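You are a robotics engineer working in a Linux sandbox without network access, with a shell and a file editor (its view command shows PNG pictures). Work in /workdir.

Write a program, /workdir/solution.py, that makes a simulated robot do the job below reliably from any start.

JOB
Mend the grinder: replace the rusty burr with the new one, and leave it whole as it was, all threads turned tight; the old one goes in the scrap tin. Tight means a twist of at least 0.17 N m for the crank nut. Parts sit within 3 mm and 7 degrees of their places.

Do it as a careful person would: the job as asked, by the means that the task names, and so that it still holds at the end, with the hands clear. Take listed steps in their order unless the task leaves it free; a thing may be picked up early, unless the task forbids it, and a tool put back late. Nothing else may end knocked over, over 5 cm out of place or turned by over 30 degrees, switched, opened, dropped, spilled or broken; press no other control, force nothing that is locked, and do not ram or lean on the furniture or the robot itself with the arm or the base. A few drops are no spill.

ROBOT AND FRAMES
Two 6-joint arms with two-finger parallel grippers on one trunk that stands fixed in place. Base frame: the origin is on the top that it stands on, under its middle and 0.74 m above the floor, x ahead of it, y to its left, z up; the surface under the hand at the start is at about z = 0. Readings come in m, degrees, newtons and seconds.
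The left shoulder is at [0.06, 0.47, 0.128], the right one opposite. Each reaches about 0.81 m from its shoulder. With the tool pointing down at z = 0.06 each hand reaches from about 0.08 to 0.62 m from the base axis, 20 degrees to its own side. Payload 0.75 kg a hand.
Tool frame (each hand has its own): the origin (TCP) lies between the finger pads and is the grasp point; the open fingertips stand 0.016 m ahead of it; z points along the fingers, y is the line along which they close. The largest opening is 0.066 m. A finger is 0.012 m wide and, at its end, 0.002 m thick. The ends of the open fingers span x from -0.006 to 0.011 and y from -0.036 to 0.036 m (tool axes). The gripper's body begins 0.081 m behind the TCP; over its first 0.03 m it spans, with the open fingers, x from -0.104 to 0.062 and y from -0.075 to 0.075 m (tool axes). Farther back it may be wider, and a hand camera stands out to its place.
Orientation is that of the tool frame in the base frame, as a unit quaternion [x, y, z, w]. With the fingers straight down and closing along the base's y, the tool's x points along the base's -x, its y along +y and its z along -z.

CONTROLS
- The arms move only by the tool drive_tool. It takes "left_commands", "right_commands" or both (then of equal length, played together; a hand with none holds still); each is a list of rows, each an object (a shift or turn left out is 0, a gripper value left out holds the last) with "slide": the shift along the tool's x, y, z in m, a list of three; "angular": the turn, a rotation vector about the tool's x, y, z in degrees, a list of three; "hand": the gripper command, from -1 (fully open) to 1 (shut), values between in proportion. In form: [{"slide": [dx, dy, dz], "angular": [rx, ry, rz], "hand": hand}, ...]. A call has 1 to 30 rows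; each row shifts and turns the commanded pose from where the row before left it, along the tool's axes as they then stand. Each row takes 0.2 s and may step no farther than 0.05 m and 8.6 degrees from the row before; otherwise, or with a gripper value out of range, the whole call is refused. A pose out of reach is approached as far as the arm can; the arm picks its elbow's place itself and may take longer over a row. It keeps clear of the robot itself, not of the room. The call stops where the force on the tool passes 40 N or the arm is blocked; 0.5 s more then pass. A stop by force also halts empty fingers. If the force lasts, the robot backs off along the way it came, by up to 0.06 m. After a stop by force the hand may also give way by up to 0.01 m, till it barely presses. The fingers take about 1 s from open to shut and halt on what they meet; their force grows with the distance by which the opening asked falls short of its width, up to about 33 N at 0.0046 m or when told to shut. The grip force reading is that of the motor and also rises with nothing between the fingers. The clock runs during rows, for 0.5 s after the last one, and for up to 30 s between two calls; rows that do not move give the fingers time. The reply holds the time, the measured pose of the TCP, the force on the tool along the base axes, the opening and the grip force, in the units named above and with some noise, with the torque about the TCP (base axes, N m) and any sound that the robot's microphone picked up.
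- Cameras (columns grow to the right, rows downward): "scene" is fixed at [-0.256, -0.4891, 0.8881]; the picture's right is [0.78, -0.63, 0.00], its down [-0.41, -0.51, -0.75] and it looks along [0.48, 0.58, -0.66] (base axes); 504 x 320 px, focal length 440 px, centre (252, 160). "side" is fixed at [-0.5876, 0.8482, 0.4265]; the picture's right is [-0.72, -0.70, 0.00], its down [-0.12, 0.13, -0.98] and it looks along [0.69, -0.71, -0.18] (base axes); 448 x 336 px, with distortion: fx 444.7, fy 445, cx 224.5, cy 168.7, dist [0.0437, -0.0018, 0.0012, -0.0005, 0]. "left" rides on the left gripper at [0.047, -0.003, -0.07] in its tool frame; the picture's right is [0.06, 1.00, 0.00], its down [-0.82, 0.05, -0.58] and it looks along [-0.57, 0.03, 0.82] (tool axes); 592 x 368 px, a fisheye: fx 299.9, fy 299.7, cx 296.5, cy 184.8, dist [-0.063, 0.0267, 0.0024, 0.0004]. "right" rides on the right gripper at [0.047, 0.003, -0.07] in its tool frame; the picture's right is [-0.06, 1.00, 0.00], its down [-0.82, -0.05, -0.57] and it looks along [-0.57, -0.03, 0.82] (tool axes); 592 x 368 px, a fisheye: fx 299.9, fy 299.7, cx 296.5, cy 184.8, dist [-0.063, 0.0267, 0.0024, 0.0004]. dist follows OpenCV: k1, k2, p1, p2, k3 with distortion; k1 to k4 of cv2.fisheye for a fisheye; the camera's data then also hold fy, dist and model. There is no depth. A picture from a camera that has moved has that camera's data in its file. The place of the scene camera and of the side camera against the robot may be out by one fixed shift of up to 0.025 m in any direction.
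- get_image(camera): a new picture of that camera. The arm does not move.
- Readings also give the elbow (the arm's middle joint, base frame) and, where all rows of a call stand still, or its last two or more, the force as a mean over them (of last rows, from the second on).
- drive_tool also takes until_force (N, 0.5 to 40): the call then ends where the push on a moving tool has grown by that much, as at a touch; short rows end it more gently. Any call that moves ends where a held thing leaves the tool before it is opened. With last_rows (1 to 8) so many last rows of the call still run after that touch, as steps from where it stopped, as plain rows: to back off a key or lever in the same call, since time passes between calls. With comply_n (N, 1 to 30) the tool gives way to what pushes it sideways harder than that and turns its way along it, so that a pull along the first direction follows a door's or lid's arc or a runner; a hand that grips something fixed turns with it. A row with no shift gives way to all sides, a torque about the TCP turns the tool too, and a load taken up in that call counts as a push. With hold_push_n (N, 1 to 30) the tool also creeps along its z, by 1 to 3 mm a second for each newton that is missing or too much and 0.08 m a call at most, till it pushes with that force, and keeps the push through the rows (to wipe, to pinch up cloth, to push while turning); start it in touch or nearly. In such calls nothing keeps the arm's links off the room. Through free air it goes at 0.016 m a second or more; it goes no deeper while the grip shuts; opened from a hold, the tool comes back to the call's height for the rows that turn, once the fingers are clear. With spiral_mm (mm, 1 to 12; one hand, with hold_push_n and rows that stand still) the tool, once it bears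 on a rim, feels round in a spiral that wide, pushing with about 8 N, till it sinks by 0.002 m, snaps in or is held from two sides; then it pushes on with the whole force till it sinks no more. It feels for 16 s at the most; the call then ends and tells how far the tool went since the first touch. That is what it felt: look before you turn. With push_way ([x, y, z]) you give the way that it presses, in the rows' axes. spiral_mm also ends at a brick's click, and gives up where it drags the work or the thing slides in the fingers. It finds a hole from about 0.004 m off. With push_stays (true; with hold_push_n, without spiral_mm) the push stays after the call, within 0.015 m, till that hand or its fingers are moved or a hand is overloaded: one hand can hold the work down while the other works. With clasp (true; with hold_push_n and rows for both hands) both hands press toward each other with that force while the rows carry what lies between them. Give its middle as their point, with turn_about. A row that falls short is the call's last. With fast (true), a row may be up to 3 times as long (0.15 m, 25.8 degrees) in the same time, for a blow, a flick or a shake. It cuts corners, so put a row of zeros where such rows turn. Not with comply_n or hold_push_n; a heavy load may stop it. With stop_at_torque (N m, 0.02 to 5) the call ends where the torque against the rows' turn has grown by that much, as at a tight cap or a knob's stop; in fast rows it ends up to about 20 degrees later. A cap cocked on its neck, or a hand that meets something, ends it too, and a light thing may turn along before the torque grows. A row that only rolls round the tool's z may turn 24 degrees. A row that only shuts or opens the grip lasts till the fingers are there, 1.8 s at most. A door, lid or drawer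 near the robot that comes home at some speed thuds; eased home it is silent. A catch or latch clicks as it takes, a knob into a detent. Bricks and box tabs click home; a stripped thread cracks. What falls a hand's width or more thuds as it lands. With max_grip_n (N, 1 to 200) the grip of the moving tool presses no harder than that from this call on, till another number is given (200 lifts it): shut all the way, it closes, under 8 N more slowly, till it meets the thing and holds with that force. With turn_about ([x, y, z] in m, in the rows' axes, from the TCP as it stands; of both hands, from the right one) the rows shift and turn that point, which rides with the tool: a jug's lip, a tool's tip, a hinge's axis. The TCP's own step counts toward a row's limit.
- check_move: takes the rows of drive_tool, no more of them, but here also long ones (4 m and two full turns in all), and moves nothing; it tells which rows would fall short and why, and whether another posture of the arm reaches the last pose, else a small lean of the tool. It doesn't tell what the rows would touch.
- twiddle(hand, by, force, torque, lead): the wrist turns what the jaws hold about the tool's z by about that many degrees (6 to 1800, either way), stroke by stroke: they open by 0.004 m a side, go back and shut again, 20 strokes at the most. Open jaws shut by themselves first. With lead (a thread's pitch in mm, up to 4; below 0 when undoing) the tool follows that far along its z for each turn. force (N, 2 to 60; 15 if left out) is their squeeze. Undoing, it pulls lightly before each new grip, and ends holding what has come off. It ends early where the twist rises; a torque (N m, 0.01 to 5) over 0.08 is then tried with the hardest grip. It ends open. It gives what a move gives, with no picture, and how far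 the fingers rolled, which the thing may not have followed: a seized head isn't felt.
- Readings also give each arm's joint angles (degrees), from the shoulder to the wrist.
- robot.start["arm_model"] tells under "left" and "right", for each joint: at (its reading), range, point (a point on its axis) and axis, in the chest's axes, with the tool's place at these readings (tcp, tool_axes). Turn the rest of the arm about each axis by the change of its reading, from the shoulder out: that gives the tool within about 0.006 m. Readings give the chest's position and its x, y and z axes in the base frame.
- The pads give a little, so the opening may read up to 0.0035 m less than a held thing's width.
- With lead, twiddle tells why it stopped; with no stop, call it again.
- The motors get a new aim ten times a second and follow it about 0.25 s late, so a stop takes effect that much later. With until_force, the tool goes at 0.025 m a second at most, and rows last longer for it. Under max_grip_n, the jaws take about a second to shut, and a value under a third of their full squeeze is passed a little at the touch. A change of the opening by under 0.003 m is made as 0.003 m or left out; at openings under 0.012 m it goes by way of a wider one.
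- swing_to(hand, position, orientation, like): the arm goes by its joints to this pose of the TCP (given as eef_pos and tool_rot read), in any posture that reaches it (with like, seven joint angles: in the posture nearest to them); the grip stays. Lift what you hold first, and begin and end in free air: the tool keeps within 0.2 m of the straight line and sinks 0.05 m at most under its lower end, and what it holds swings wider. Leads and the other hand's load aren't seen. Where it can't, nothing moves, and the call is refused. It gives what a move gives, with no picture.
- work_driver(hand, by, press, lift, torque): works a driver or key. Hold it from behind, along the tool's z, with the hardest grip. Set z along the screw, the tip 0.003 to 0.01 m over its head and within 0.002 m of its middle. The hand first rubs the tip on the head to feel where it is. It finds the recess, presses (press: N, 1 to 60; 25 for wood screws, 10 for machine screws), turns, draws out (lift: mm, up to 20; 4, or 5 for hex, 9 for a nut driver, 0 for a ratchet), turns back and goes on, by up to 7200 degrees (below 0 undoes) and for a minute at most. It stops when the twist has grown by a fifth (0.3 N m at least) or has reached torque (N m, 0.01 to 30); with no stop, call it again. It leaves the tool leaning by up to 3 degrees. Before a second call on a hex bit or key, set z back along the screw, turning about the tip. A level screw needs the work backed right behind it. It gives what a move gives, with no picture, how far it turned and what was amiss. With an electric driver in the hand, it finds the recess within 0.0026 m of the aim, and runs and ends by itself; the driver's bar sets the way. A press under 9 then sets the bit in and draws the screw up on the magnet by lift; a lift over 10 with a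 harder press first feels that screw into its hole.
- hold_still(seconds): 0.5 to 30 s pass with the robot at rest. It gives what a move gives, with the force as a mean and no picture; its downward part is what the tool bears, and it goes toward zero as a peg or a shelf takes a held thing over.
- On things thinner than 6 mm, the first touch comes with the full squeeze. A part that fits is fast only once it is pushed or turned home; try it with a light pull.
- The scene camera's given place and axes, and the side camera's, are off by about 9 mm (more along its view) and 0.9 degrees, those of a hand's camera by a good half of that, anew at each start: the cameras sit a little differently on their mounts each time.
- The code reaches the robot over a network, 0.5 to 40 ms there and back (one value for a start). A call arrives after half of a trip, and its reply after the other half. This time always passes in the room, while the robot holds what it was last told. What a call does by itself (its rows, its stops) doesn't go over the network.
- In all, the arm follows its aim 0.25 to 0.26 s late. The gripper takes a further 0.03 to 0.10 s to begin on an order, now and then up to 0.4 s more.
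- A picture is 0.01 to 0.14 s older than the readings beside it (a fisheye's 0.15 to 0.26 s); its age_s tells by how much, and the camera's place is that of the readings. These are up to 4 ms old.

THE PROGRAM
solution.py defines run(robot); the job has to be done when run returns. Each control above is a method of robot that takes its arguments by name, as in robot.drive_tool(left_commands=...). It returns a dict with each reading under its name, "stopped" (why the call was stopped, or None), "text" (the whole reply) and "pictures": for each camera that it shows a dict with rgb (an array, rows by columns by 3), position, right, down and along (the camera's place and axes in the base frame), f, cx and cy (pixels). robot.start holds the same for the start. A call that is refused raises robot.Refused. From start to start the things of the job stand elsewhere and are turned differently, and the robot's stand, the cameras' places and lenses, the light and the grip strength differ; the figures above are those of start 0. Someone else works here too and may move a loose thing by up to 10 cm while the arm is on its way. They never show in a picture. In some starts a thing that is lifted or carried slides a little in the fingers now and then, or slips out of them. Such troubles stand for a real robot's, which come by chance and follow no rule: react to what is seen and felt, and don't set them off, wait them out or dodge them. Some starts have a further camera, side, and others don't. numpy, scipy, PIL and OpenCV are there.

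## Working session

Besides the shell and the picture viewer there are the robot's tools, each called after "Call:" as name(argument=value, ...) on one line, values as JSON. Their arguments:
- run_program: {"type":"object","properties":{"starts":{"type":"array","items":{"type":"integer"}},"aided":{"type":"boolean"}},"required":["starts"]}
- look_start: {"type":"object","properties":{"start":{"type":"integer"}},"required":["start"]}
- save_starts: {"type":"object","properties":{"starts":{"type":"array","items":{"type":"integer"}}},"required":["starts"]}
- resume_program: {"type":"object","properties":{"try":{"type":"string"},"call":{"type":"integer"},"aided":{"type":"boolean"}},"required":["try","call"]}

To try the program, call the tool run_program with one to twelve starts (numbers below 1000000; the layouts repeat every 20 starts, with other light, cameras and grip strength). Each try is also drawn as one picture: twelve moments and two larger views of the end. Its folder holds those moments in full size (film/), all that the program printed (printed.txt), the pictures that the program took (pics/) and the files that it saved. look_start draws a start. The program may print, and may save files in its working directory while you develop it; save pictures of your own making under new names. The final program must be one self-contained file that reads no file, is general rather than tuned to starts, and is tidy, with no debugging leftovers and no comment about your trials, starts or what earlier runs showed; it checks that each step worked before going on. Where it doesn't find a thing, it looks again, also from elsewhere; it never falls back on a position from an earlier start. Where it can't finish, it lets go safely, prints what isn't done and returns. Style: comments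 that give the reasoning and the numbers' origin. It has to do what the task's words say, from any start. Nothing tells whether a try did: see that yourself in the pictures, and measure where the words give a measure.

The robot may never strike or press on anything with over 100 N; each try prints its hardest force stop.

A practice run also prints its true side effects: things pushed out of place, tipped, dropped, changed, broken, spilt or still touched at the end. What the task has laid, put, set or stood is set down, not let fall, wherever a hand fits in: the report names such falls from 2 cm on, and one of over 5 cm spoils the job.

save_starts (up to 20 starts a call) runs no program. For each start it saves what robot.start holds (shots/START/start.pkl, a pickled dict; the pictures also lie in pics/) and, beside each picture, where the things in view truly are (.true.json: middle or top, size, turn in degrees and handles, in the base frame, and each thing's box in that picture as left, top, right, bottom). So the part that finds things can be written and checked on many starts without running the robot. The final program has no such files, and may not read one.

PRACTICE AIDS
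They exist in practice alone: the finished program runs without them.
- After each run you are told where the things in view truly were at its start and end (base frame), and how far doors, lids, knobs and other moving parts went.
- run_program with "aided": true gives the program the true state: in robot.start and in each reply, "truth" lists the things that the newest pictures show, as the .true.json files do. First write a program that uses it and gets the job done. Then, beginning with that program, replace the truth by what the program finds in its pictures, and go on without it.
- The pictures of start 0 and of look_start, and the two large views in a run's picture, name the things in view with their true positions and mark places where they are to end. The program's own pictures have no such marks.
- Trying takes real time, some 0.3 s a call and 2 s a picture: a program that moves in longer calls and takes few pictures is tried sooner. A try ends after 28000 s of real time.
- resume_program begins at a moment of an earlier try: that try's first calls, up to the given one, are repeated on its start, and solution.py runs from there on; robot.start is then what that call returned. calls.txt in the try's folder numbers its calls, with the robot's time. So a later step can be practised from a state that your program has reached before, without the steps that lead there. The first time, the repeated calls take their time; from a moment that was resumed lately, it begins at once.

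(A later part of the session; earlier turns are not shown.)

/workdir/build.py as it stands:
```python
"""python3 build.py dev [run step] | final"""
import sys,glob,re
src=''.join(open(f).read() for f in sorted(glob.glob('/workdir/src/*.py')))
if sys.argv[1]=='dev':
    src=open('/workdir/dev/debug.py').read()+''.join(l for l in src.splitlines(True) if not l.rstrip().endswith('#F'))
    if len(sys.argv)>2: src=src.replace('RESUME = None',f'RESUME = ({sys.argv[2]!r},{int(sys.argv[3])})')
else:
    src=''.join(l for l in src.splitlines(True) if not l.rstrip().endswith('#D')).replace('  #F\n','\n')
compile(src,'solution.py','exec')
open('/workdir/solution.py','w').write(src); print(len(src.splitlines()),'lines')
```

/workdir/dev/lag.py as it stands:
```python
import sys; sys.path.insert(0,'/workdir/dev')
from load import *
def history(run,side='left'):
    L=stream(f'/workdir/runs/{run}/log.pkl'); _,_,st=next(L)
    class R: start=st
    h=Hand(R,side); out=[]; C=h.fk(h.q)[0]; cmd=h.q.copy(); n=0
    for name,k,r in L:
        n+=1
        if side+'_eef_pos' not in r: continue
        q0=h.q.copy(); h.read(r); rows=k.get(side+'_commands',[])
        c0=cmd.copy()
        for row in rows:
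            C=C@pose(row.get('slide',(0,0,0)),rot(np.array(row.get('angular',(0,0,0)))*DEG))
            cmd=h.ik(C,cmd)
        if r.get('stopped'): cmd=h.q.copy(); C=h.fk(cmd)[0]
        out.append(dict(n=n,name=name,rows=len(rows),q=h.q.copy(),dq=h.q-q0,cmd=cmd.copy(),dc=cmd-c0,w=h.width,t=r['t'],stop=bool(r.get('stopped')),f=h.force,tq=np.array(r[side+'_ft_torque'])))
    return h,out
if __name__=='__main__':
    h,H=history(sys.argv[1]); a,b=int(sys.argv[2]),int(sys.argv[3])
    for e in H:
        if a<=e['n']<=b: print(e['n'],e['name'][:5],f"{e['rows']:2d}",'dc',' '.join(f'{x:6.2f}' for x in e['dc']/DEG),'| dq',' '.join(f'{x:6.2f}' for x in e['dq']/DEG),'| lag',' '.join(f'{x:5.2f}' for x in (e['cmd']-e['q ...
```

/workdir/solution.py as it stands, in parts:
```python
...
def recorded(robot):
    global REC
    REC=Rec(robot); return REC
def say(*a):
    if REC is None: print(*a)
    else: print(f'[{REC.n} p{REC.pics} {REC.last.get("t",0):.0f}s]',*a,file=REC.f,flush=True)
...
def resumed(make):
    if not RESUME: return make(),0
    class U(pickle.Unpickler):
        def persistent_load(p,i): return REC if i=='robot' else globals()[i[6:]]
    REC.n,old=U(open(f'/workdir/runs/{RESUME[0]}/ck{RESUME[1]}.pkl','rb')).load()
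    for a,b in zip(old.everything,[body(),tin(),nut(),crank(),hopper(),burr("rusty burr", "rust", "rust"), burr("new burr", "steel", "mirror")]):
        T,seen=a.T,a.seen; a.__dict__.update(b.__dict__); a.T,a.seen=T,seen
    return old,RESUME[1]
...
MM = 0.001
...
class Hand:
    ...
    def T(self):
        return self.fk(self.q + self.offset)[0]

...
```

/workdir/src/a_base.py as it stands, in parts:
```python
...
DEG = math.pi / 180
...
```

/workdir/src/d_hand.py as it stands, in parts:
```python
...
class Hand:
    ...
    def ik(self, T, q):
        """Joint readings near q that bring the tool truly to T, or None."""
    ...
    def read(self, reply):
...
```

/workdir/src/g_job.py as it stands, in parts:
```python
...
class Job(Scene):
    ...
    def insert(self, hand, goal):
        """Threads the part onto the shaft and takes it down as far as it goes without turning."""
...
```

```bash
cd /workdir && cat runs/020_start1/out.txt
```

```text
[383 p1 801s] [(-90.0, 0.189, 0), (-14.0, 0.189, 0)]
[388 p1 806s]   bite at 0.0 [240.12 105.   200.18] 0.023
[390 p2 807s] 1 2.5 -0.27 0.023 [(-90.0, 0.189, 0), (-14.0, 0.189, 0)]
[392 p3 808s] 1 5.4 -0.25 0.023 [(-90.0, 0.189, 0), (-14.0, 0.189, 0)]
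[394 p4 809s] 1 8.1 -0.32 0.023 [(-90.0, 0.189, 0), (-14.0, 0.189, 0)]
[396 p5 810s] 1 11.1 -0.35 0.023 [(-90.0, 0.189, 0), (-13.0, 0.189, 0)]
[398 p6 811s] 1 14.4 -0.29 0.023 [(-90.0, 0.189, 0), (-10.0, 0.189, 0)]
[400 p7 812s] 1 17.5 -0.24 0.023 [(-90.0, 0.189, 0), (-7.0, 0.189, 0)]
[402 p8 814s] 1 20.8 -0.11 0.023 [(-90.0, 0.189, 0), (-4.0, 0.189, 0)]
[407 p8 818s]   bite at 0.0 [239.67 105.68 200.5 ] 0.023
[409 p9 819s] 1 2.6 -0.16 0.023 [(-90.0, 0.189, 0), (-2.0, 0.189, 0)]
[411 p10 820s] 1 5.7 -0.11 0.023 [(-90.0, 0.189, 0), (1.0, 0.189, 0)]
[413 p11 822s] 1 8.6 -0.11 0.023 [(-90.0, 0.189, 0), (3.0, 0.189, 0)]
[415 p12 823s] 1 11.7 -0.14 0.023 [(-90.0, 0.189, 0), (6.0, 0.189, 0)]
[417 p13 824s] 1 14.5 -0.13 0.023 [(-90.0, 0.189, 0), (9.0, 0.189, 0)]
[419 p14 825s] 1 17.7 -0.17 0.023 [(-90.0, 0.189, 0), (12.0, 0.189, 0)]
[421 p15 826s] 1 20.4 -0.12 0.023 [(-90.0, 0.189, 0), (15.0, 0.189, 0)]
[428 p15 832s]   bite at 0.0 [238.69 108.1  201.12] 0.0227
[430 p16 834s] 1 5.3 -0.08 0.0227 [(-90.0, 0.189, 0), (20.0, 0.189, 0)]
[432 p17 835s] 1 11.6 -0.13 0.0227 [(-90.0, 0.189, 0), (27.0, 0.189, 0)]
[434 p18 836s] 1 17.5 -0.08 0.0227 [(-90.0, 0.189, 0), (33.0, 0.189, 0)]
[436 p19 837s] 1 23.6 -0.1 0.0227 [(-90.0, 0.189, 0), (39.0, 0.189, 0)]
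[438 p20 838s] 1 29.2 -0.09 0.0227 [(-90.0, 0.189, 0), (44.0, 0.189, 0)]
```

```bash
cd /workdir && sed -i "s/if r.get('stopped'): cmd=h.q.copy(); C=h.fk(cmd)\[0\]/if name=='swing_to': C=pose(k['position'],Rotation.from_quat(k['orientation']).as_matrix()); cmd=h.ik(C,h.q)/; s/    class R: start=st/    class R:\n        start=st; Refused=TypeError; swing_to=None/" dev/lag.py && sed -i "s/,f\"w{e\['w'\]\*1000:.0f}\")/,f\"w{e['w']*1000:.0f}\",h.fk(e['q'])[0][:3,3]*1000)/" dev/lag.py && sed -i 's/h=Hand(R,side)/h=Hand(R,side)/; s/history(sys.argv\[1\])/history(sys.argv[1],sys.argv[4] if len(sys.argv)>4 else "left")/' dev/lag.py && python3 dev/lag.py 019_start12 475 507 right
```

```text
fingers right 0.9603174603174603 [ 7.32  1.14 -0.18 -0.12  0.07  0.19]Traceback (most recent call last):
  File "/workdir/dev/lag.py", line 20, in <module>
    h,H=history(sys.argv[1],sys.argv[4] if len(sys.argv)>4 else "left"); a,b=int(sys.argv[2]),int(sys.argv[3])
        ~~~~~~~^^^^^^^^^^^^^^^^^^^^^^^^^^^^^^^^^^^^^^^^^^^^^^^^^^^^^^^^
  File "/workdir/dev/lag.py", line 17, in history
    out.append(dict(n=n,name=name,rows=len(rows),q=h.q.copy(),dq=h.q-q0,cmd=cmd.copy(),dc=cmd-c0,w=h.width,t=r['t'],stop=bool(r.get('stopped')),f=h.force,tq=np.array(r[side+'_ft_torque'])))
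                                                                            ^^^^^^^^
AttributeError: 'NoneType' object has no attribute 'copy'
```

```bash
cd /workdir && python3 - <<'EOF'
s=open('dev/lag.py').read()
s=s.replace("            cmd=h.ik(C,cmd)\n","            c=h.ik(C,cmd)\n            if c is None: print('no ik',n)\n            else: cmd=c\n")
open('dev/lag.py','w').write(s)
EOF
python3 dev/lag.py 019_start12 475 507 right | uniq -c | cut -c5-; python3 - <<'EOF'
import sys; sys.path.insert(0,'/workdir/dev')
from lag import *
h,H=history('019_start12','right')
print([ (e['n'],(e['q']/DEG).round()) for e in H if e['n'] in (477,503)])
EOF
```

```text
  1 fingers right 0.9603174603174603 [ 7.32  1.14 -0.18 -0.12  0.07  0.19]
fingers right 0.9603174603174603 [ 7.32  1.14 -0.18 -0.12  0.07  0.19]Traceback (most recent call last):
  File "/workdir/dev/lag.py", line 22, in <module>
    h,H=history(sys.argv[1],sys.argv[4] if len(sys.argv)>4 else "left"); a,b=int(sys.argv[2]),int(sys.argv[3])
        ~~~~~~~^^^^^^^^^^^^^^^^^^^^^^^^^^^^^^^^^^^^^^^^^^^^^^^^^^^^^^^^
  File "/workdir/dev/lag.py", line 19, in history
    out.append(dict(n=n,name=name,rows=len(rows),q=h.q.copy(),dq=h.q-q0,cmd=cmd.copy(),dc=cmd-c0,w=h.width,t=r['t'],stop=bool(r.get('stopped')),f=h.force,tq=np.array(r[side+'_ft_torque'])))
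                                                                            ^^^^^^^^
AttributeError: 'NoneType' object has no attribute 'copy'
Traceback (most recent call last):
  File "<stdin>", line 3, in <module>
  File "/workdir/dev/lag.py", line 19, in history
    out.append(dict(n=n,name=name,rows=len(rows),q=h.q.copy(),dq=h.q-q0,cmd=cmd.copy(),dc=cmd-c0,w=h.width,t=r['t'],stop=bool(r.get('stopped')),f=h.force,tq=np.array(r[side+'_ft_torque'])))
                                                                            ^^^^^^^^
AttributeError: 'NoneType' object has no attribute 'copy'
```

```bash
cd /workdir && sed -i "s/if name=='swing_to':/if name=='swing_to' and k['hand']==side:/" dev/lag.py; python3 dev/lag.py 019_start12 475 507 right | uniq -c | cut -c5-; python3 - <<'EOF'
import sys; sys.path.insert(0,'/workdir/dev')
from lag import *
h,H=history('019_start12','right')
print([ (e['n'],(e['q']/DEG).round()) for e in H if e['n'] in (477,503)])
EOF
```

```text
  1 fingers right 0.9603174603174603 [ 7.32  1.14 -0.18 -0.12  0.07  0.19]
  1 475 drive  1 dc   0.00   0.00   0.00   0.00   0.00   0.00 | dq   0.04  -0.17  -0.57   0.04   0.63  -0.27 | lag -0.36 -1.03 -1.47  0.01  0.56  0.80 w23 [290.49   6.42 201.21]
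  1 476 drive 30 dc   0.00   0.00  -0.00  -0.00   0.00 -239.42 | dq   0.15   0.34  -0.70   0.08   0.88 -239.11 | lag -0.51 -1.37 -0.77 -0.07 -0.32  0.49 w23 [288.7    5.98 201.62]
  1 477 drive 12 dc  -0.00   0.00  -0.00   0.00   0.00 -79.81 | dq  -0.07   0.12  -0.20  -0.10  -0.21 -79.62 | lag -0.44 -1.48 -0.57  0.04 -0.11  0.30 w23 [289.97   6.66 201.52]
  1 478 drive  1 dc   0.10   0.22   0.02   0.02   0.09   0.21 | dq  -0.01  -0.36   0.69   0.02  -0.47  -0.21 | lag -0.33 -0.90 -1.24  0.04  0.46  0.72 w23 [289.88   6.5  201.4 ]
  1 479 drive  1 dc   0.00   0.00   0.00   0.00   0.00   0.00 | dq   0.05   0.19  -0.52   0.11   0.49  -0.01 | lag -0.38 -1.09 -0.72 -0.07 -0.04  0.73 w36 [288.99   6.45 202.27]
  1 480 drive 18 dc  -0.00   0.00  -0.00   0.00   0.00 319.79 | dq  -0.04   0.05   0.10  -0.29  -0.13 319.59 | lag -0.34 -1.13 -0.82  0.22  0.10  0.92 w36 [290.26   6.22 201.3 ]
  1 481 drive  1 dc   0.00  -0.60  -0.41  -0.00   0.22   0.00 | dq   0.03  -0.13  -1.28  -0.00   0.74   0.01 | lag -0.38 -1.61  0.05  0.22 -0.42  0.91 w36 [289.91   6.09 208.9 ]
  1 482 drive  1 dc  -0.19   0.82   0.81  -0.00  -0.44   0.00 | dq  -0.05   0.41   0.07   0.17  -0.03   0.11 | lag -0.52 -1.19  0.79  0.05 -0.83  0.81 w36 [290.05   6.63 204.79]
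  1 483 drive  1 dc   0.17  -0.06  -1.34   0.00   0.81  -0.29 | dq  -0.01   0.67  -1.51  -0.09   0.71  -0.27 | lag -0.33 -1.93  0.96  0.15 -0.73  0.79 w36 [291.03   7.54 206.07]
  1 484 drive  1 dc   0.00   0.00   0.00   0.00   0.00   0.00 | dq  -0.04  -0.04  -0.04   0.01   0.24  -0.02 | lag -0.29 -1.89  1.00  0.14 -0.97  0.81 w24 [290.99   6.66 206.7 ]
  1 485 drive 30 dc   0.00   0.00  -0.00   0.00   0.00 -239.78 | dq   0.20  -1.03   2.03   0.01  -1.08 -239.10 | lag -0.49 -0.86 -1.03  0.12  0.11  0.13 w24 [288.76   6.2  206.08]
  1 486 drive 12 dc  -0.00   0.00  -0.00   0.00   0.00 -79.93 | dq  -0.12  -0.13   0.32   0.08  -0.53 -79.98 | lag -0.37 -0.72 -1.35  0.04  0.64  0.19 w24 [289.85   6.74 205.75]
  1 487 drive  1 dc   0.02  -0.54   0.80   0.01  -0.66   0.32 | dq   0.01   0.72  -1.37  -0.04   0.91  -0.13 | lag -0.36 -1.98  0.82  0.10 -0.93  0.65 w24 [290.1    7.08 205.89]
  1 488 drive  1 dc   0.00   0.00   0.00   0.00   0.00   0.00 | dq  -0.00  -0.30   0.60   0.02  -0.69   0.01 | lag -0.35 -1.68  0.21  0.08 -0.23  0.64 w36 [290.41   7.9  205.69]
  1 489 drive 18 dc  -0.00   0.00  -0.00   0.00   0.00 319.68 | dq  -0.01  -0.01   0.99   0.01  -0.50 319.63 | lag -0.35 -1.67 -0.77  0.07  0.26  0.69 w36 [290.27   7.78 200.87]
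  1 490 drive  1 dc   0.00  -0.12  -0.32  -0.00   0.11   0.00 | dq  -0.02  -0.11  -0.74  -0.02   0.45  -0.00 | lag -0.32 -1.68 -0.35  0.09 -0.07  0.69 w36 [290.43   7.42 205.56]
  1 491 drive  1 dc  -0.00   0.92   0.37  -0.00  -0.21   0.00 | dq   0.00   0.10   0.34  -0.20  -0.26  -0.01 | lag -0.32 -0.87 -0.32  0.28 -0.02  0.70 w36 [291.17   7.49 202.88]
  1 492 drive  1 dc   0.00   0.00  -0.00   0.23   0.20  -0.00 | dq  -0.00   0.05  -0.07   0.21   0.11   0.01 | lag -0.32 -0.92 -0.25  0.30  0.07  0.69 w36 [290.47   7.6  202.8 ]
  1 493 drive  1 dc  -0.02  -0.34  -0.30  -0.25  -0.09  -0.17 | dq   0.02   0.20  -1.23   0.04   0.84  -0.03 | lag -0.36 -1.46  0.68  0.02 -0.86  0.54 w36 [290.07   7.45 207.11]
  1 494 drive  1 dc   0.00   0.00   0.00   0.00   0.00   0.00 | dq  -0.21   0.05  -0.09  -0.02  -0.24  -0.08 | lag -0.15 -1.51  0.77  0.04 -0.62  0.62 w23 [292.38   7.51 207.09]
  1 495 drive 30 dc   0.00   0.00  -0.00  -0.00   0.00 -239.87 | dq   0.41  -0.40   1.06   0.10   0.16 -239.39 | lag -0.57 -1.11 -0.29 -0.06 -0.78  0.14 w23 [287.45   6.53 205.46]
  1 496 drive 12 dc  -0.00   0.00  -0.00   0.00   0.00 -79.96 | dq  -0.19  -0.32   0.65  -0.08  -1.25 -80.04 | lag -0.38 -0.79 -0.94  0.02  0.47  0.22 w23 [290.24   8.06 205.2 ]
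  1 497 drive  1 dc   0.04  -0.47   0.39   0.03  -0.49   0.30 | dq   0.01   0.15  -0.29  -0.02   0.20  -0.17 | lag -0.35 -1.41 -0.26  0.08 -0.22  0.68 w23 [290.3    8.11 205.3 ]
  1 498 drive  1 dc   0.00   0.00   0.00   0.00   0.00   0.00 | dq   0.01  -0.17   0.80   0.01  -0.83  -0.04 | lag -0.36 -1.23 -1.06  0.07  0.62  0.72 w36 [290.62   9.19 202.92]
  1 499 drive 18 dc  -0.00   0.00  -0.00   0.00   0.00 319.70 | dq  -0.03   0.37  -1.13  -0.12   0.80 319.52 | lag -0.33 -1.61  0.07  0.19 -0.18  0.90 w36 [291.17   8.85 205.08]
  1 500 drive  1 dc   0.00  -0.00   0.45  -0.00  -0.26   0.00 | dq   0.02   0.06   1.31  -0.01  -0.86  -0.02 | lag -0.35 -1.66 -0.79  0.20  0.42  0.92 w36 [291.22   9.4  197.97]
  1 501 drive  1 dc  -0.00  -0.37  -0.28  -0.00   0.12   0.00 | dq   0.00  -0.17  -0.81   0.01   0.67   0.02 | lag -0.35 -1.87 -0.27  0.19 -0.13  0.90 w36 [290.79   8.57 203.59]
  1 502 drive  1 dc   0.01   0.61  -0.29  -0.13   0.11  -0.39 | dq   0.00   0.07   0.02   0.00  -0.36  -0.10 | lag -0.34 -1.33 -0.57  0.05  0.34  0.61 w36 [291.33   9.75 202.9 ]
  1 503 drive  1 dc   0.00   0.00   0.00   0.00   0.00   0.00 | dq  -0.08  -0.18  -0.65  -0.30   0.53  -0.21 | lag -0.26 -1.15  0.08  0.35 -0.19  0.82 w23 [292.57   8.2  207.76]
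  1 504 drive 30 dc   0.00   0.00  -0.00  -0.00   0.00 -239.71 | dq   0.44  -0.02   0.22   0.48   1.13 -239.37 | lag -0.70 -1.13 -0.14 -0.13 -1.32  0.48 w23 [285.77   6.7  206.88]
  1 505 drive 12 dc  -0.00   0.00  -0.00   0.00   0.00 -79.90 | dq  -0.23   0.17  -0.26  -0.17  -1.21 -79.95 | lag -0.47 -1.30  0.12  0.04 -0.11  0.54 w23 [290.23   9.97 206.63]
  1 506 drive  1 dc   0.12   0.04  -0.68   0.02   0.09  -0.02 | dq  -0.01  -0.17   0.30   0.02  -0.25  -0.18 | lag -0.34 -1.09 -0.85  0.04  0.24  0.70 w23 [290.25  10.05 206.71]
  1 507 drive  1 dc   0.00   0.00   0.00   0.00   0.00   0.00 | dq   0.00   0.11  -0.74  -0.07   0.16  -0.00 | lag -0.34 -1.20 -0.12  0.12  0.08  0.70 w36 [290.9   10.84 209.37]
fingers right 0.9603174603174603 [ 7.32  1.14 -0.18 -0.12  0.07  0.19]
[(477, array([  63.,   41.,   32.,    3.,  107., -160.])), (503, array([ 63.,  41.,  31.,   3., 106., 159.]))]
```

```bash
cd /workdir && python3 build.py dev 019_start12 8 && cat >> solution.py <<'EOF'

def run(robot):
    robot = recorded(robot)
    job, _ = resumed(None)
    h = job.hands[1]; h.read(robot.start)
    say(robot.get_image(camera="right").keys()); say(robot.check_move(right_commands=[{}]).keys())
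    def show(tag):
        say(tag, robot.last["t"], (h.q - q0) / DEG, (h.T[:3, 3] - p0) * 1000, h.force)
    q0, p0 = h.q.copy(), h.T[:3, 3]
    for i in range(14):
        h.read(robot.hold_still(seconds=0.5)); show("hold")
    for dz in (-2, 2, -2, 2):
        h.read(robot.drive_tool(right_commands=[{"slide": [0, 0, dz * MM]}])); show(f"step {dz}")
        for i in range(6):
            h.read(robot.hold_still(seconds=0.5)); show("hold")
EOF
```

```text
1771 lines
```

Call:
resume_program(try="019_start12", call=480, aided=true)

```text
start 12: the program ran to its end; ended at 728 s after 44 calls; force stops 0; side effects: none; picture: runs/021_start12/film.png
truly, at the start (base frame, m): new burr middle [0.205, 0.163, 0.011], turned -80.0 degrees; grinder hopper middle [0.295, 0.0, 0.138], turned -90.0 degrees; grinder crank middle [0.295, -0.042, 0.189], turned -90.0 degrees; crank nut middle [0.295, 0.0, 0.188], turned -90.0 degrees; rusty burr middle [0.295, 0.0, 0.108], turned -90.0 degrees; scrap tin top [0.24, -0.174, 0.004], turned -77.0 degrees; grinder drawer middle [0.277, 0.0, 0.028], slid to 0.0 (shut 0.0, open 0.065); scrap tin middle [0.24, -0.174, 0.013], turned -77.0 degrees
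truly, at the end (base frame, m): new burr middle [0.295, 0.0, 0.108], turned -89.0 degrees; grinder hopper middle [0.295, 0.0, 0.138], turned -89.0 degrees; grinder crank middle [0.295, -0.043, 0.187], turned -90.0 degrees; crank nut middle [0.295, 0.0, 0.191], turned -21.0 degrees; rusty burr middle [0.238, -0.174, 0.015], turned -120.0 degrees; scrap tin top [0.24, -0.174, 0.004], turned -77.0 degrees; grinder drawer middle [0.277, 0.0, 0.028], slid to 0.0 (shut 0.0, open 0.065); scrap tin middle [0.24, -0.174, 0.013], turned -77.0 degrees; leaflet middle [0.555, 0.119, 0.133], turned -99.0 degrees
truly, parts that move: grinder drawer slides from 0 (shut) to 65 (open) mm: 0 at the start, 0 to 0 on the way, 0 at the end
```

```bash
cd /workdir && cat runs/021_start12/out.txt
```

```text
[403 p1 688s] dict_keys(['stopped', 'text', 'taken', 'truth', 'pictures'])
[404 p1 688s] dict_keys(['stopped', 'text', 'every row is in reach', 'truth', 'pictures'])
[405 p1 688s] hold 688.5 [-0.01  0.02 -0.07 -0.    0.03  0.  ] [0.1  0.03 0.11] [-4.1 -7.3 -3.6]
[406 p1 690s] hold 689.5 [-0.01  0.02 -0.09 -0.    0.01  0.  ] [0.18 0.09 0.19] [-3.7 -7.1 -3.9]
[407 p1 690s] hold 690.5 [-0.    0.01 -0.09 -0.02  0.    0.  ] [0.2  0.11 0.3 ] [-4.  -6.1 -2.9]
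[408 p1 692s] hold 691.5 [-0.05  0.   -0.1   0.06 -0.    0.01] [0.31 0.08 0.47] [-3.2 -5.9 -4.1]
[409 p1 692s] hold 692.5 [-0.05  0.05 -0.17  0.06  0.08  0.01] [0.27 0.   0.39] [-2.8 -6.  -1.8]
[410 p1 694s] hold 693.5 [-0.06  0.05 -0.17  0.06  0.07  0.01] [ 0.36 -0.01  0.38] [-2.7 -4.6 -3. ]
[411 p1 694s] hold 694.5 [-0.06  0.04 -0.17  0.06  0.07  0.01] [ 0.35 -0.01  0.47] [-2.3 -5.  -1.5]
[412 p1 696s] hold 695.5 [-0.06  0.04 -0.18  0.06  0.07  0.01] [ 0.44 -0.03  0.56] [-2.4 -5.5 -3.3]
[413 p1 696s] hold 696.5 [-0.07  0.03 -0.19  0.08  0.06  0.01] [ 0.45 -0.    0.67] [-2.5 -2.7 -0.9]
[414 p1 698s] hold 697.5 [-0.07  0.06 -0.25  0.06  0.07  0.02] [0.57 0.05 0.71] [-2.8 -3.8 -2.3]
[415 p1 698s] hold 698.5 [-0.07  0.05 -0.25  0.06  0.08  0.02] [0.57 0.05 0.8 ] [-1.8 -3.9 -1.9]
[416 p1 700s] hold 699.5 [-0.08  0.04 -0.26  0.05  0.07  0.02] [0.65 0.03 0.89] [-2.6 -2.7 -1.2]
[417 p1 700s] hold 700.5 [-0.08  0.04 -0.26  0.05  0.07  0.02] [0.65 0.03 0.89] [-1.5 -2.5 -1.1]
[418 p1 702s] hold 701.5 [-0.09  0.05 -0.27  0.05  0.07  0.02] [0.74 0.02 0.88] [-2.2 -3.1 -1.9]
[419 p1 702s] step -2 702.2 [-0.07  0.3  -1.91  0.07  1.11  0.03] [ 0.51 -0.06  6.68] [ -6.6 -12.4  -5.1]
[420 p1 703s] hold 703.2 [-0.08  0.36 -2.01  0.06  1.13  0.03] [0.62 0.07 6.66] [ -6.4 -12.   -4.6]
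[421 p1 704s] hold 704.2 [-0.07  0.37 -2.04  0.04  1.17  0.03] [0.61 0.04 6.69] [ -6.1 -11.2  -4.1]
[422 p1 705s] hold 705.2 [-0.08  0.38 -2.05  0.07  1.14  0.03] [0.7  0.13 6.69] [ -5.2 -10.   -5. ]
[423 p1 706s] hold 706.2 [-0.08  0.41 -2.11  0.07  1.17  0.03] [0.71 0.17 6.71] [ -5.7 -10.1  -4.1]
[424 p1 707s] hold 707.2 [-0.09  0.41 -2.12  0.06  1.17  0.03] [0.8  0.16 6.71] [-5.  -9.1 -4.2]
[425 p1 708s] hold 708.2 [-0.09  0.42 -2.13  0.06  1.15  0.03] [0.79 0.23 6.7 ] [-5.1 -9.  -3.5]
[426 p1 709s] step 2 709.0 [-0.1   0.54 -2.08  0.06  0.99  0.04] [1.21 0.78 5.32] [2.5 5.2 3.7]
[427 p1 710s] hold 710.0 [-0.1   0.53 -2.04  0.06  0.98  0.04] [1.21 0.69 5.18] [2.1 4.9 3.9]
[428 p1 711s] hold 711.0 [-0.11  0.54 -2.04  0.08  0.99  0.04] [1.2  0.67 5.07] [0.9 3.6 2. ]
[429 p1 712s] hold 712.0 [-0.11  0.56 -2.03  0.08  0.99  0.04] [1.2  0.68 4.88] [2.1 3.7 2.6]
[430 p1 713s] hold 713.0 [-0.11  0.57 -2.02  0.08  0.99  0.04] [1.2  0.68 4.79] [1.8 2.4 2.9]
[431 p1 714s] hold 714.0 [-0.1   0.55 -1.99  0.06  1.05  0.04] [1.04 0.45 4.81] [1.  2.  2.7]
[432 p1 715s] hold 715.0 [-0.1   0.52 -1.92  0.06  1.03  0.04] [1.03 0.34 4.7 ] [1.6 3.3 1.1]
[433 p1 716s] step -2 715.7 [-0.12  0.66 -2.88  0.06  1.76  0.1 ] [ 0.9  -0.28  8.18] [ -6.4 -11.9  -5.6]
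[434 p1 717s] hold 716.7 [-0.12  0.68 -2.92  0.06  1.79  0.1 ] [ 0.87 -0.26  8.18] [ -6.6 -11.3  -6.2]
[435 p1 718s] hold 717.7 [-0.12  0.68 -2.92  0.08  1.78  0.1 ] [ 0.87 -0.23  8.19] [ -6.  -10.   -4.1]
[436 p1 719s] hold 718.7 [-0.11  0.71 -2.99  0.06  1.79  0.03] [ 0.89 -0.09  8.23] [ -5.5 -10.   -4.9]
[437 p1 720s] hold 719.7 [-0.11  0.71 -2.99  0.06  1.79  0.03] [ 0.89 -0.09  8.23] [-4.1 -8.9 -4.7]
[438 p1 721s] hold 720.7 [-0.11  0.74 -3.03  0.06  1.79  0.03] [0.89 0.01 8.19] [-4.5 -9.8 -3.1]
[439 p1 722s] hold 721.7 [-0.11  0.74 -3.03  0.06  1.79  0.03] [0.98 0.   8.18] [-4.1 -9.5 -2.9]
[440 p1 722s] step 2 722.4 [-0.09  1.03 -1.89  0.08  0.91  0.01] [ 1.31  1.32 -0.15] [4.9 9.9 3.5]
[441 p1 723s] hold 723.4 [-0.09  1.01 -1.82  0.08  0.88  0.01] [ 1.29  1.29 -0.26] [4.  9.4 3.7]
[442 p1 724s] hold 724.4 [-0.08  1.   -1.81  0.08  0.9   0.  ] [ 1.21  1.22 -0.25] [4.1 8.8 3.4]
[443 p1 725s] hold 725.4 [-0.08  1.   -1.81  0.08  0.9   0.  ] [ 1.21  1.22 -0.25] [4.4 8.2 3. ]
[444 p1 726s] hold 726.4 [-0.08  1.   -1.81  0.08  0.9   0.  ] [ 1.21  1.22 -0.16] [3.7 7.8 3. ]
[445 p1 727s] hold 727.4 [-0.09  0.96 -1.75  0.08  0.88  0.01] [ 1.2   1.11 -0.17] [3.7 7.4 2.6]
[446 p1 728s] hold 728.4 [-0.09  0.96 -1.75  0.08  0.88  0.01] [ 1.2   1.11 -0.17] [3.7 5.9 2.7]
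```

```bash
cd /workdir && grep -B7 -A6 SETBACK runs/019_start1/out.txt | cut -c1-200; grep "wiggle\|over gate\|home\|mounted" runs/019_start*/out.txt | cut -c10-190
```

```text
[185 p28 304s] plan rusty burr tin right 1.23 turn 75 lean 24 direct
[191 p29 323s]   calibrate right [-1.5  -0.92  1.19 -0.57 -0.05 -0.31] 0.89 177
[194 p30 327s]   calibrate right [-0.1  -0.1   0.17 -0.07  0.09  0.  ] 0.91 228
[195 p30 328s]   at grip [-0.64 -0.12 -0.63 -0.39  0.14 -0.01]
[199 p31 336s]   weigh rusty burr [ 0.18  0.91 -0.06  0.61 -3.12  0.27] 0.66 120
[203 p32 346s]   weigh rusty burr [-0.13 -0.03  0.1   0.57 -0.22  0.39] 0.7 129
[212 p35 362s]   note scrap tin at [ 190.3 -217.1   13.5] yaw -80.9 tilt 0.0 | truth@212 [ 185. -201.   13.] yaw 8.0 tilt 0
[212 p35 362s] SETBACK the tin has been moved
[214 p36 364s]   weigh rusty burr [ 0.04  0.02 -0.01  0.25  0.14 -0.03] 0.73 135
[217 p37 371s]   weigh rusty burr [-0.07  0.12  0.15 -0.45 -0.14 -0.27] 0.75 136
[220 p38 376s]   note scrap tin at [ 196.  -207.1   12.2] yaw 10.4 tilt 0.0 | truth@220 [ 185. -201.   13.] yaw 8.0 tilt 0
[223 p38 384s]   down [ 0.03  2.86 -1.41  0.77 -0.27 -0.14] 6 [-2.7 -1.3 10.4]
[229 p39 391s]   note rusty burr at [ 190.2 -216.    15.5] yaw -16.9 tilt 0.0 | truth@229 [ 190. -217.   15.] yaw -17.0 tilt 0
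[229 p39 391s] ===== seat the new burr
--
[327 p49 513s]   calibrate left [-0.34 -0.25  0.03  0.08  0.42 -0.15] 0.6 154
[327 p49 513s]   mounted hopper [ 0.29 -0.87 -0.28  0.33 -0.09 -0.15] 0.97 at [241.8 101.2 137.7] yaw 0.8 tilt 0.3 | truth@327 [245.  99. 138.] yaw 0.0 tilt 0
[327 p49 513s] ===== put the crank back
[327 p49 513s] checkpoint 7 call 327
[327 p49 513s] plan crank seat left 0.02 turn -90 lean 12 direct
[331 p50 522s]   note crank at [313.6 384.4  14.9] yaw 97.0 tilt 0.0 | truth@331 [322. 382.  20.] yaw 96.0 tilt 0
[334 p51 525s]   note crank at [332.5 442.1  15.6] yaw 111.9 tilt 0.0 | truth@334 [340. 437.  20.] yaw 111.0 tilt 0
[334 p51 525s] SETBACK the crank has been moved
[337 p51 528s] plan crank seat left 0.03 turn -90 lean 12 direct
[341 p52 532s]   note crank at [331.6 439.6  15.3] yaw 111.7 tilt 0.0 | truth@341 [340. 437.  20.] yaw 111.0 tilt 0
[344 p53 535s]   note crank at [330.7 440.4  18.1] yaw 111.9 tilt 0.0 | truth@344 [340. 437.  20.] yaw 111.0 tilt 0
[349 p53 540s]   at grip [-0.55  0.16 -0.02  0.06  0.    0.23]
[353 p54 544s]   weigh crank [-0.36  1.05  0.27  0.55 -0.53  0.26] 0.97 250
[357 p55 556s]   calibrate left [ 0.52 -0.69 -0.11  0.32  0.08  0.34] 0.94 154
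start1/out.txt:[259 p43 435s]   over gate [ 0.66  0.32 15.51  0.07 -0.13  0.01] at [242.2 102.5 123.5] yaw -179.0 tilt 0.1 | truth@259 [246. 100. 123.] yaw 180.0 tilt 1
start1/out.txt:[264 p43 441s]     wiggle 0.8 0 [ 0.79 -1.58 10.69 -0.45  0.06 -0.26] [-4.9  7.8  1. ]
start1/out.txt:[265 p43 444s]     wiggle 0.8 3 [ 1.31 -1.37 10.64 -0.54 -0.42  1.16] [-4.   6.2  1.3]
start1/out.txt:[266 p43 448s]     wiggle 0.8 -3 [ 0.46  1.1   6.27  0.13  0.31 -1.78] [-3.4  4.3 -3.9]
start1/out.txt:[271 p43 452s]   home [ 0.68 -0.06  0.73 -0.15 -0.18  0.22] at [242.2 102.  108.7] yaw -178.8 tilt 0.2 | truth@271 [246. 100. 108.] yaw 180.0 tilt 0
start1/out.txt:[277 p44 458s]   mounted new burr [ 0.85 -0.01  0.33 -0.62  1.26 -0.15] 0.85 at [242.3 102.3 108.3] yaw -179.2 tilt 0.9 | truth@277 [246. 100. 108.] yaw 180.0 tilt 0
start1/out.txt:[300 p48 490s]   over gate [-0.28  0.14 60.36 -0.18 -0.35  0.11] at [241.4 102.3 198.4] yaw 1.0 tilt 0.4 | truth@300 [245. 100. 198.] yaw 0.0 tilt 0
start1/out.txt:[321 p48 507s]   home [ 0.43 -0.26  0.16 -0.39  0.15  0.15] at [241.9 101.8 138.1] yaw 1.1 tilt 0.4 | truth@321 [245.  99. 138.] yaw 0.0 tilt 0
start1/out.txt:[327 p49 513s]   mounted hopper [ 0.29 -0.87 -0.28  0.33 -0.09 -0.15] 0.97 at [241.8 101.2 137.7] yaw 0.8 tilt 0.3 | truth@327 [245.  99. 138.] yaw 0.0 tilt 0
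start1/out.txt:[361 p55 559s]   over gate [ 0.1  -0.3  28.5  -0.06  0.13  0.34] at [242.6  59.5 217.5] yaw 1.3 tilt 0.1 | truth@361 [246.  58. 218.] yaw 0.0 tilt 1
start1/out.txt:[375 p55 570s]   home [-0.13 -0.15 -1.06 -0.04  0.24  0.01] at [242.2  59.7 188. ] yaw 1.0 tilt 0.2 | truth@375 [245.  58. 189.] yaw 0.0 tilt 1
start1/out.txt:[381 p56 576s]   mounted crank [-0.24  0.5   0.74  3.58 -0.96 -0.11] 0.94 at [241.7  59.1 187.1] yaw 0.8 tilt 3.7 | truth@381 [245.  57. 187.] yaw 0.0 tilt 4
start1/out.txt:[412 p60 613s]   over gate [-0.73  0.14 16.75 -0.15 -0.18  0.23] at [240.6 102.  204.7] yaw -58.8 tilt 0.2 | truth@412 [244.  99. 205.] yaw 77.0 tilt 1
start1/out.txt:[417 p60 619s]     wiggle 0.8 0 [ 1.12 -0.96 13.14 -0.23 -0.14 -0.15] [ 0.1 -2.8 12.8]
start1/out.txt:[418 p60 622s]     wiggle 0.8 3 [ 1.74 -1.57 13.15 -0.49 -0.49  1.09] [ 0.8 -5.3 12.1]
start1/out.txt:[419 p60 626s]     wiggle 0.8 -3 [ 0.41 -1.95 13.32 -0.7  -0.19 -1.62] [ 0.2 -5.9 12.5]
start1/out.txt:[420 p60 629s]     wiggle 1.6 0 [ 0.54  1.16 11.03  0.42 -0.03 -0.1 ] [ 2.1 -7.4  3.5]
start1/out.txt:[421 p60 632s]     wiggle 1.6 3 [0.21 0.33 9.61 0.71 0.17 2.86] [ 3.  -7.1  1.6]
start1/out.txt:[425 p60 635s]   home [ 0.16  1.18  5.66 -0.62 -0.11 -0.25] at [241.5 103.  193.7] yaw -59.3 tilt 0.6 | truth@425 [245. 100. 194.] yaw 77.0 tilt 0
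start1/out.txt:[527 p61 806s]   mounted crank nut [-0.05  1.05  0.22 -0.39 -0.55  0.  ] 0.88 at [241.5 102.9 188.2] yaw 0.9 tilt 0.7 | truth@527 [245. 100. 189.] yaw 76.0 tilt 0
start12/out.txt:[280 p37 418s]   over gate [-0.21 -1.07 14.8  -0.39 -0.11  0.42] at [293.4  -4.1 122.8] yaw -0.2 tilt 0.4 | truth@280 [295.  -1. 123.] yaw 1.0 tilt 0
start12/out.txt:[290 p37 426s]   home [ 0.99 -0.39  0.09  0.01  0.09  0.18] at [294.5  -3.3 108.1] yaw -0.5 tilt 0.1 | truth@290 [296.   0. 108.] yaw 1.0 tilt 0
start12/out.txt:[296 p38 433s]   mounted new burr [ 0.84  0.31  0.84 -0.57 -0.5   0.43] 0.84 at [294.3  -2.5 108.8] yaw -0.2 tilt 0.8 | truth@296 [296.   0. 108.] yaw 1.0 tilt 0
start12/out.txt:[325 p42 473s]   over gate [-0.27 -0.18 59.37  0.17  0.18 -0.09] at [293.2  -2.9 197.4] yaw -0.7 tilt 0.2 | truth@325 [295.   0. 197.] yaw -1.0 tilt 1
start12/out.txt:[330 p42 480s]     wiggle 0.8 0 [ 2.33 -0.1  52.51  0.24 -0.61 -0.11] [-5.7 -9.1 -7.3]
start12/out.txt:[344 p42 493s]     wiggle 0.8 0 [ 0.15 -0.68  5.36  0.06 -0.21  0.04] [-6.4 -8.6 -6.7]
start12/out.txt:[345 p42 497s]     wiggle 0.8 3 [ 0.1  -0.43  2.43  0.1  -0.27  1.32] [-4.3 -6.2 -5.5]
start12/out.txt:[345 p42 497s]   home [ 0.1  -0.43  2.43  0.1  -0.27  1.32] at [293.9  -3.2 140.4] yaw 0.7 tilt 0.3 | truth@345 [295.   0. 140.] yaw 1.0 tilt 0
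start12/out.txt:[354 p44 506s]   mounted hopper [ 0.42 -0.31 -0.48  0.15  0.31  0.24] 0.96 at [294.1  -3.2 137.5] yaw -0.4 tilt 0.3 | truth@354 [295.   0. 138.] yaw 1.0 tilt 0
start12/out.txt:[384 p48 542s]   over gate [-0.52 -2.08 25.11 -0.34  0.43 -0.04] at [292.6 -47.3 214.4] yaw -0.7 tilt 0.5 | truth@384 [295. -45. 213.] yaw 0.0 tilt 1
start12/out.txt:[396 p48 551s]   home [-0.07  0.74  0.45 -0.42  0.05  0.23] at [293.2 -44.5 189.8] yaw -0.4 tilt 0.4 | truth@396 [295. -42. 188.] yaw 0.0 tilt 1
start12/out.txt:[402 p49 557s]   mounted crank [-0.28 -0.53  2.07  2.82 -1.36  0.07] 0.72 at [292.4 -46.6 189. ] yaw -0.6 tilt 3.1 | truth@402 [295. -43. 187.] yaw 0.0 tilt 4
start12/out.txt:[430 p53 595s]   over gate [ 0.54  0.43 12.75 -0.48  0.3  -0.09] at [294.3  -2.5 200.8] yaw 89.3 tilt 0.6 | truth@430 [296.   0. 202.] yaw 99.0 tilt 2
start12/out.txt:[433 p53 600s]     wiggle 0.8 0 [ 0.39  0.49 12.49  0.31 -0.24  0.01] [ -6.5 -12.2  -4. ]
start12/out.txt:[434 p53 603s]     wiggle 0.8 3 [ 0.53  1.    7.01 -0.11 -0.09  1.32] [0.6 2.2 0.8]
start12/out.txt:[437 p53 605s]   home [ 0.15  0.82  5.43 -0.16  0.13  0.01] at [294.   -2.  193.4] yaw 89.4 tilt 0.2 | truth@437 [295.   0. 194.] yaw 93.0 tilt 0
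start12/out.txt:[514 p54 764s]   mounted crank nut [-0.78  0.38  0.21 -0.58  0.01  0.  ] 0.94 at [292.8  -2.7 188.2] yaw -0.6 tilt 0.6 | truth@514 [295.   0. 189.] yaw 197.0 tilt 0
start12/out.txt:[537 p57 791s]   mounted crank nut [-0.92  0.22 -0.22 -0.27 -1.06  0.  ] 0.94 at [292.5  -2.9 187.8] yaw -0.6 tilt 1.1 | truth@537 [295.   0. 189.] yaw 87.0 tilt 0
start12/out.txt:[581 p60 836s]   mounted crank nut [-1.    0.12  0.29 -0.21 -0.43  0.  ] 0.9 at [292.5  -3.  188.3] yaw -0.6 tilt 0.5 | truth@581 [295.   0. 189.] yaw 79.0 tilt 0
start7/out.txt:[269 p37 427s]   over gate [ 0.53 -0.18 14.83  0.16 -0.07 -0.12] at [250.2 -49.7 122.8] yaw 179.7 tilt 0.2 | truth@269 [245. -49. 123.] yaw 0.0 tilt 1
start7/out.txt:[274 p37 434s]     wiggle 0.8 0 [ 0.4  -0.06  4.61  0.05 -0.16 -0.14] [-1.6  2.1 -1. ]
start7/out.txt:[278 p37 437s]   home [ 0.56 -0.14  0.18  0.46  0.38  0.1 ] at [250.1 -49.6 108.1] yaw 179.9 tilt 0.6 | truth@278 [245. -49. 109.] yaw 1.0 tilt 2
start7/out.txt:[284 p38 445s]   mounted new burr [ 0.02  0.68  1.27 -0.88  0.77 -0.05] 0.87 at [249.6 -48.8 109.3] yaw 179.8 tilt 0.7 | truth@284 [245. -50. 108.] yaw 1.0 tilt 0
start7/out.txt:[307 p42 482s]   over gate [ 0.11  0.13 60.04  0.06 -0.24  0.04] at [249.9 -49.4 198. ] yaw -0.1 tilt 0.2 | truth@307 [245. -50. 198.] yaw 0.0 tilt 0
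start7/out.txt:[328 p42 499s]   home [ 0.17  0.44  0.38  0.39 -0.36 -0.02] at [250.1 -48.9 138.4] yaw -0.2 tilt 0.5 | truth@328 [245. -49. 138.] yaw -1.0 tilt 0
start7/out.txt:[337 p44 509s]   mounted hopper [ 0.42  1.27 -1.53  0.78 -0.   -1.11] 0.96 at [250.1 -48.7 136.5] yaw -1.3 tilt 0.8 | truth@337 [245. -50. 138.] yaw -1.0 tilt 0
start7/out.txt:[364 p48 543s]   over gate [-0.12  0.87 28.69  0.17  0.1   0.34] at [249.7 -91.1 217.6] yaw 0.2 tilt 0.2 | truth@364 [246. -90. 218.] yaw 1.0 tilt 1
start7/out.txt:[379 p48 554s]   home [-0.34 -0.33  0.54  0.57 -0.46  0.08] at [249.3 -92.3 189.1] yaw -0.1 tilt 0.7 | truth@379 [245. -92. 189.] yaw 0.0 tilt 0
start7/out.txt:[385 p49 561s]   mounted crank [-0.18 -1.77  3.35  2.09 -0.43  0.  ] 0.71 at [249.3 -94.4 190.8] yaw -0.2 tilt 2.1 | truth@385 [245. -93. 187.] yaw 0.0 tilt 4
start7/out.txt:[409 p53 585s]   over gate [-0.01 -0.11 28.98 -0.18 -0.22 -0.1 ] at [249.5 -92.1 218.1] yaw -0.3 tilt 0.3 | truth@409 [246. -90. 218.] yaw 0.0 tilt 2
start7/out.txt:[420 p53 596s]     wiggle 0.8 0 [ 0.08 -1.2   7.73 -0.13  0.48 -0.06] [ -5.7 -12.3  -2.5]
start7/out.txt:[425 p53 600s]   home [-0.25 -0.94  1.26 -0.17  0.13  0.09] at [249.4 -92.9 190.4] yaw -0.1 tilt 0.2 | truth@425 [246. -92. 189.] yaw 0.0 tilt 1
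start7/out.txt:[431 p54 607s]   mounted crank [-0.27 -0.61  1.88  3.05 -0.69  0.03] 0.74 at [249.1 -93.6 188.6] yaw -0.1 tilt 3.1 | truth@431 [245. -93. 187.] yaw 0.0 tilt 4
start7/out.txt:[459 p58 643s]   over gate [ 0.16 -0.21 17.89  0.2   0.   -0.12] at [250.1 -49.9 205.9] yaw 59.7 tilt 0.2 | truth@459 [245. -50. 207.] yaw 74.0 tilt 2
start7/out.txt:[467 p58 649s]   home [-0.25 -0.35  5.41  0.04 -0.2   0.  ] at [249.8 -50.1 193.4] yaw 59.8 tilt 0.2 | truth@467 [245. -50. 194.] yaw 75.0 tilt 0
start7/out.txt:[538 p59 802s]   mounted crank nut [-0.39 -0.58  0.23  0.14  0.27  0.  ] 0.9 at [249.4 -50.5 188.2] yaw -0.2 tilt 0.3 | truth@538 [245. -50. 189.] yaw 74.0 tilt 0
```

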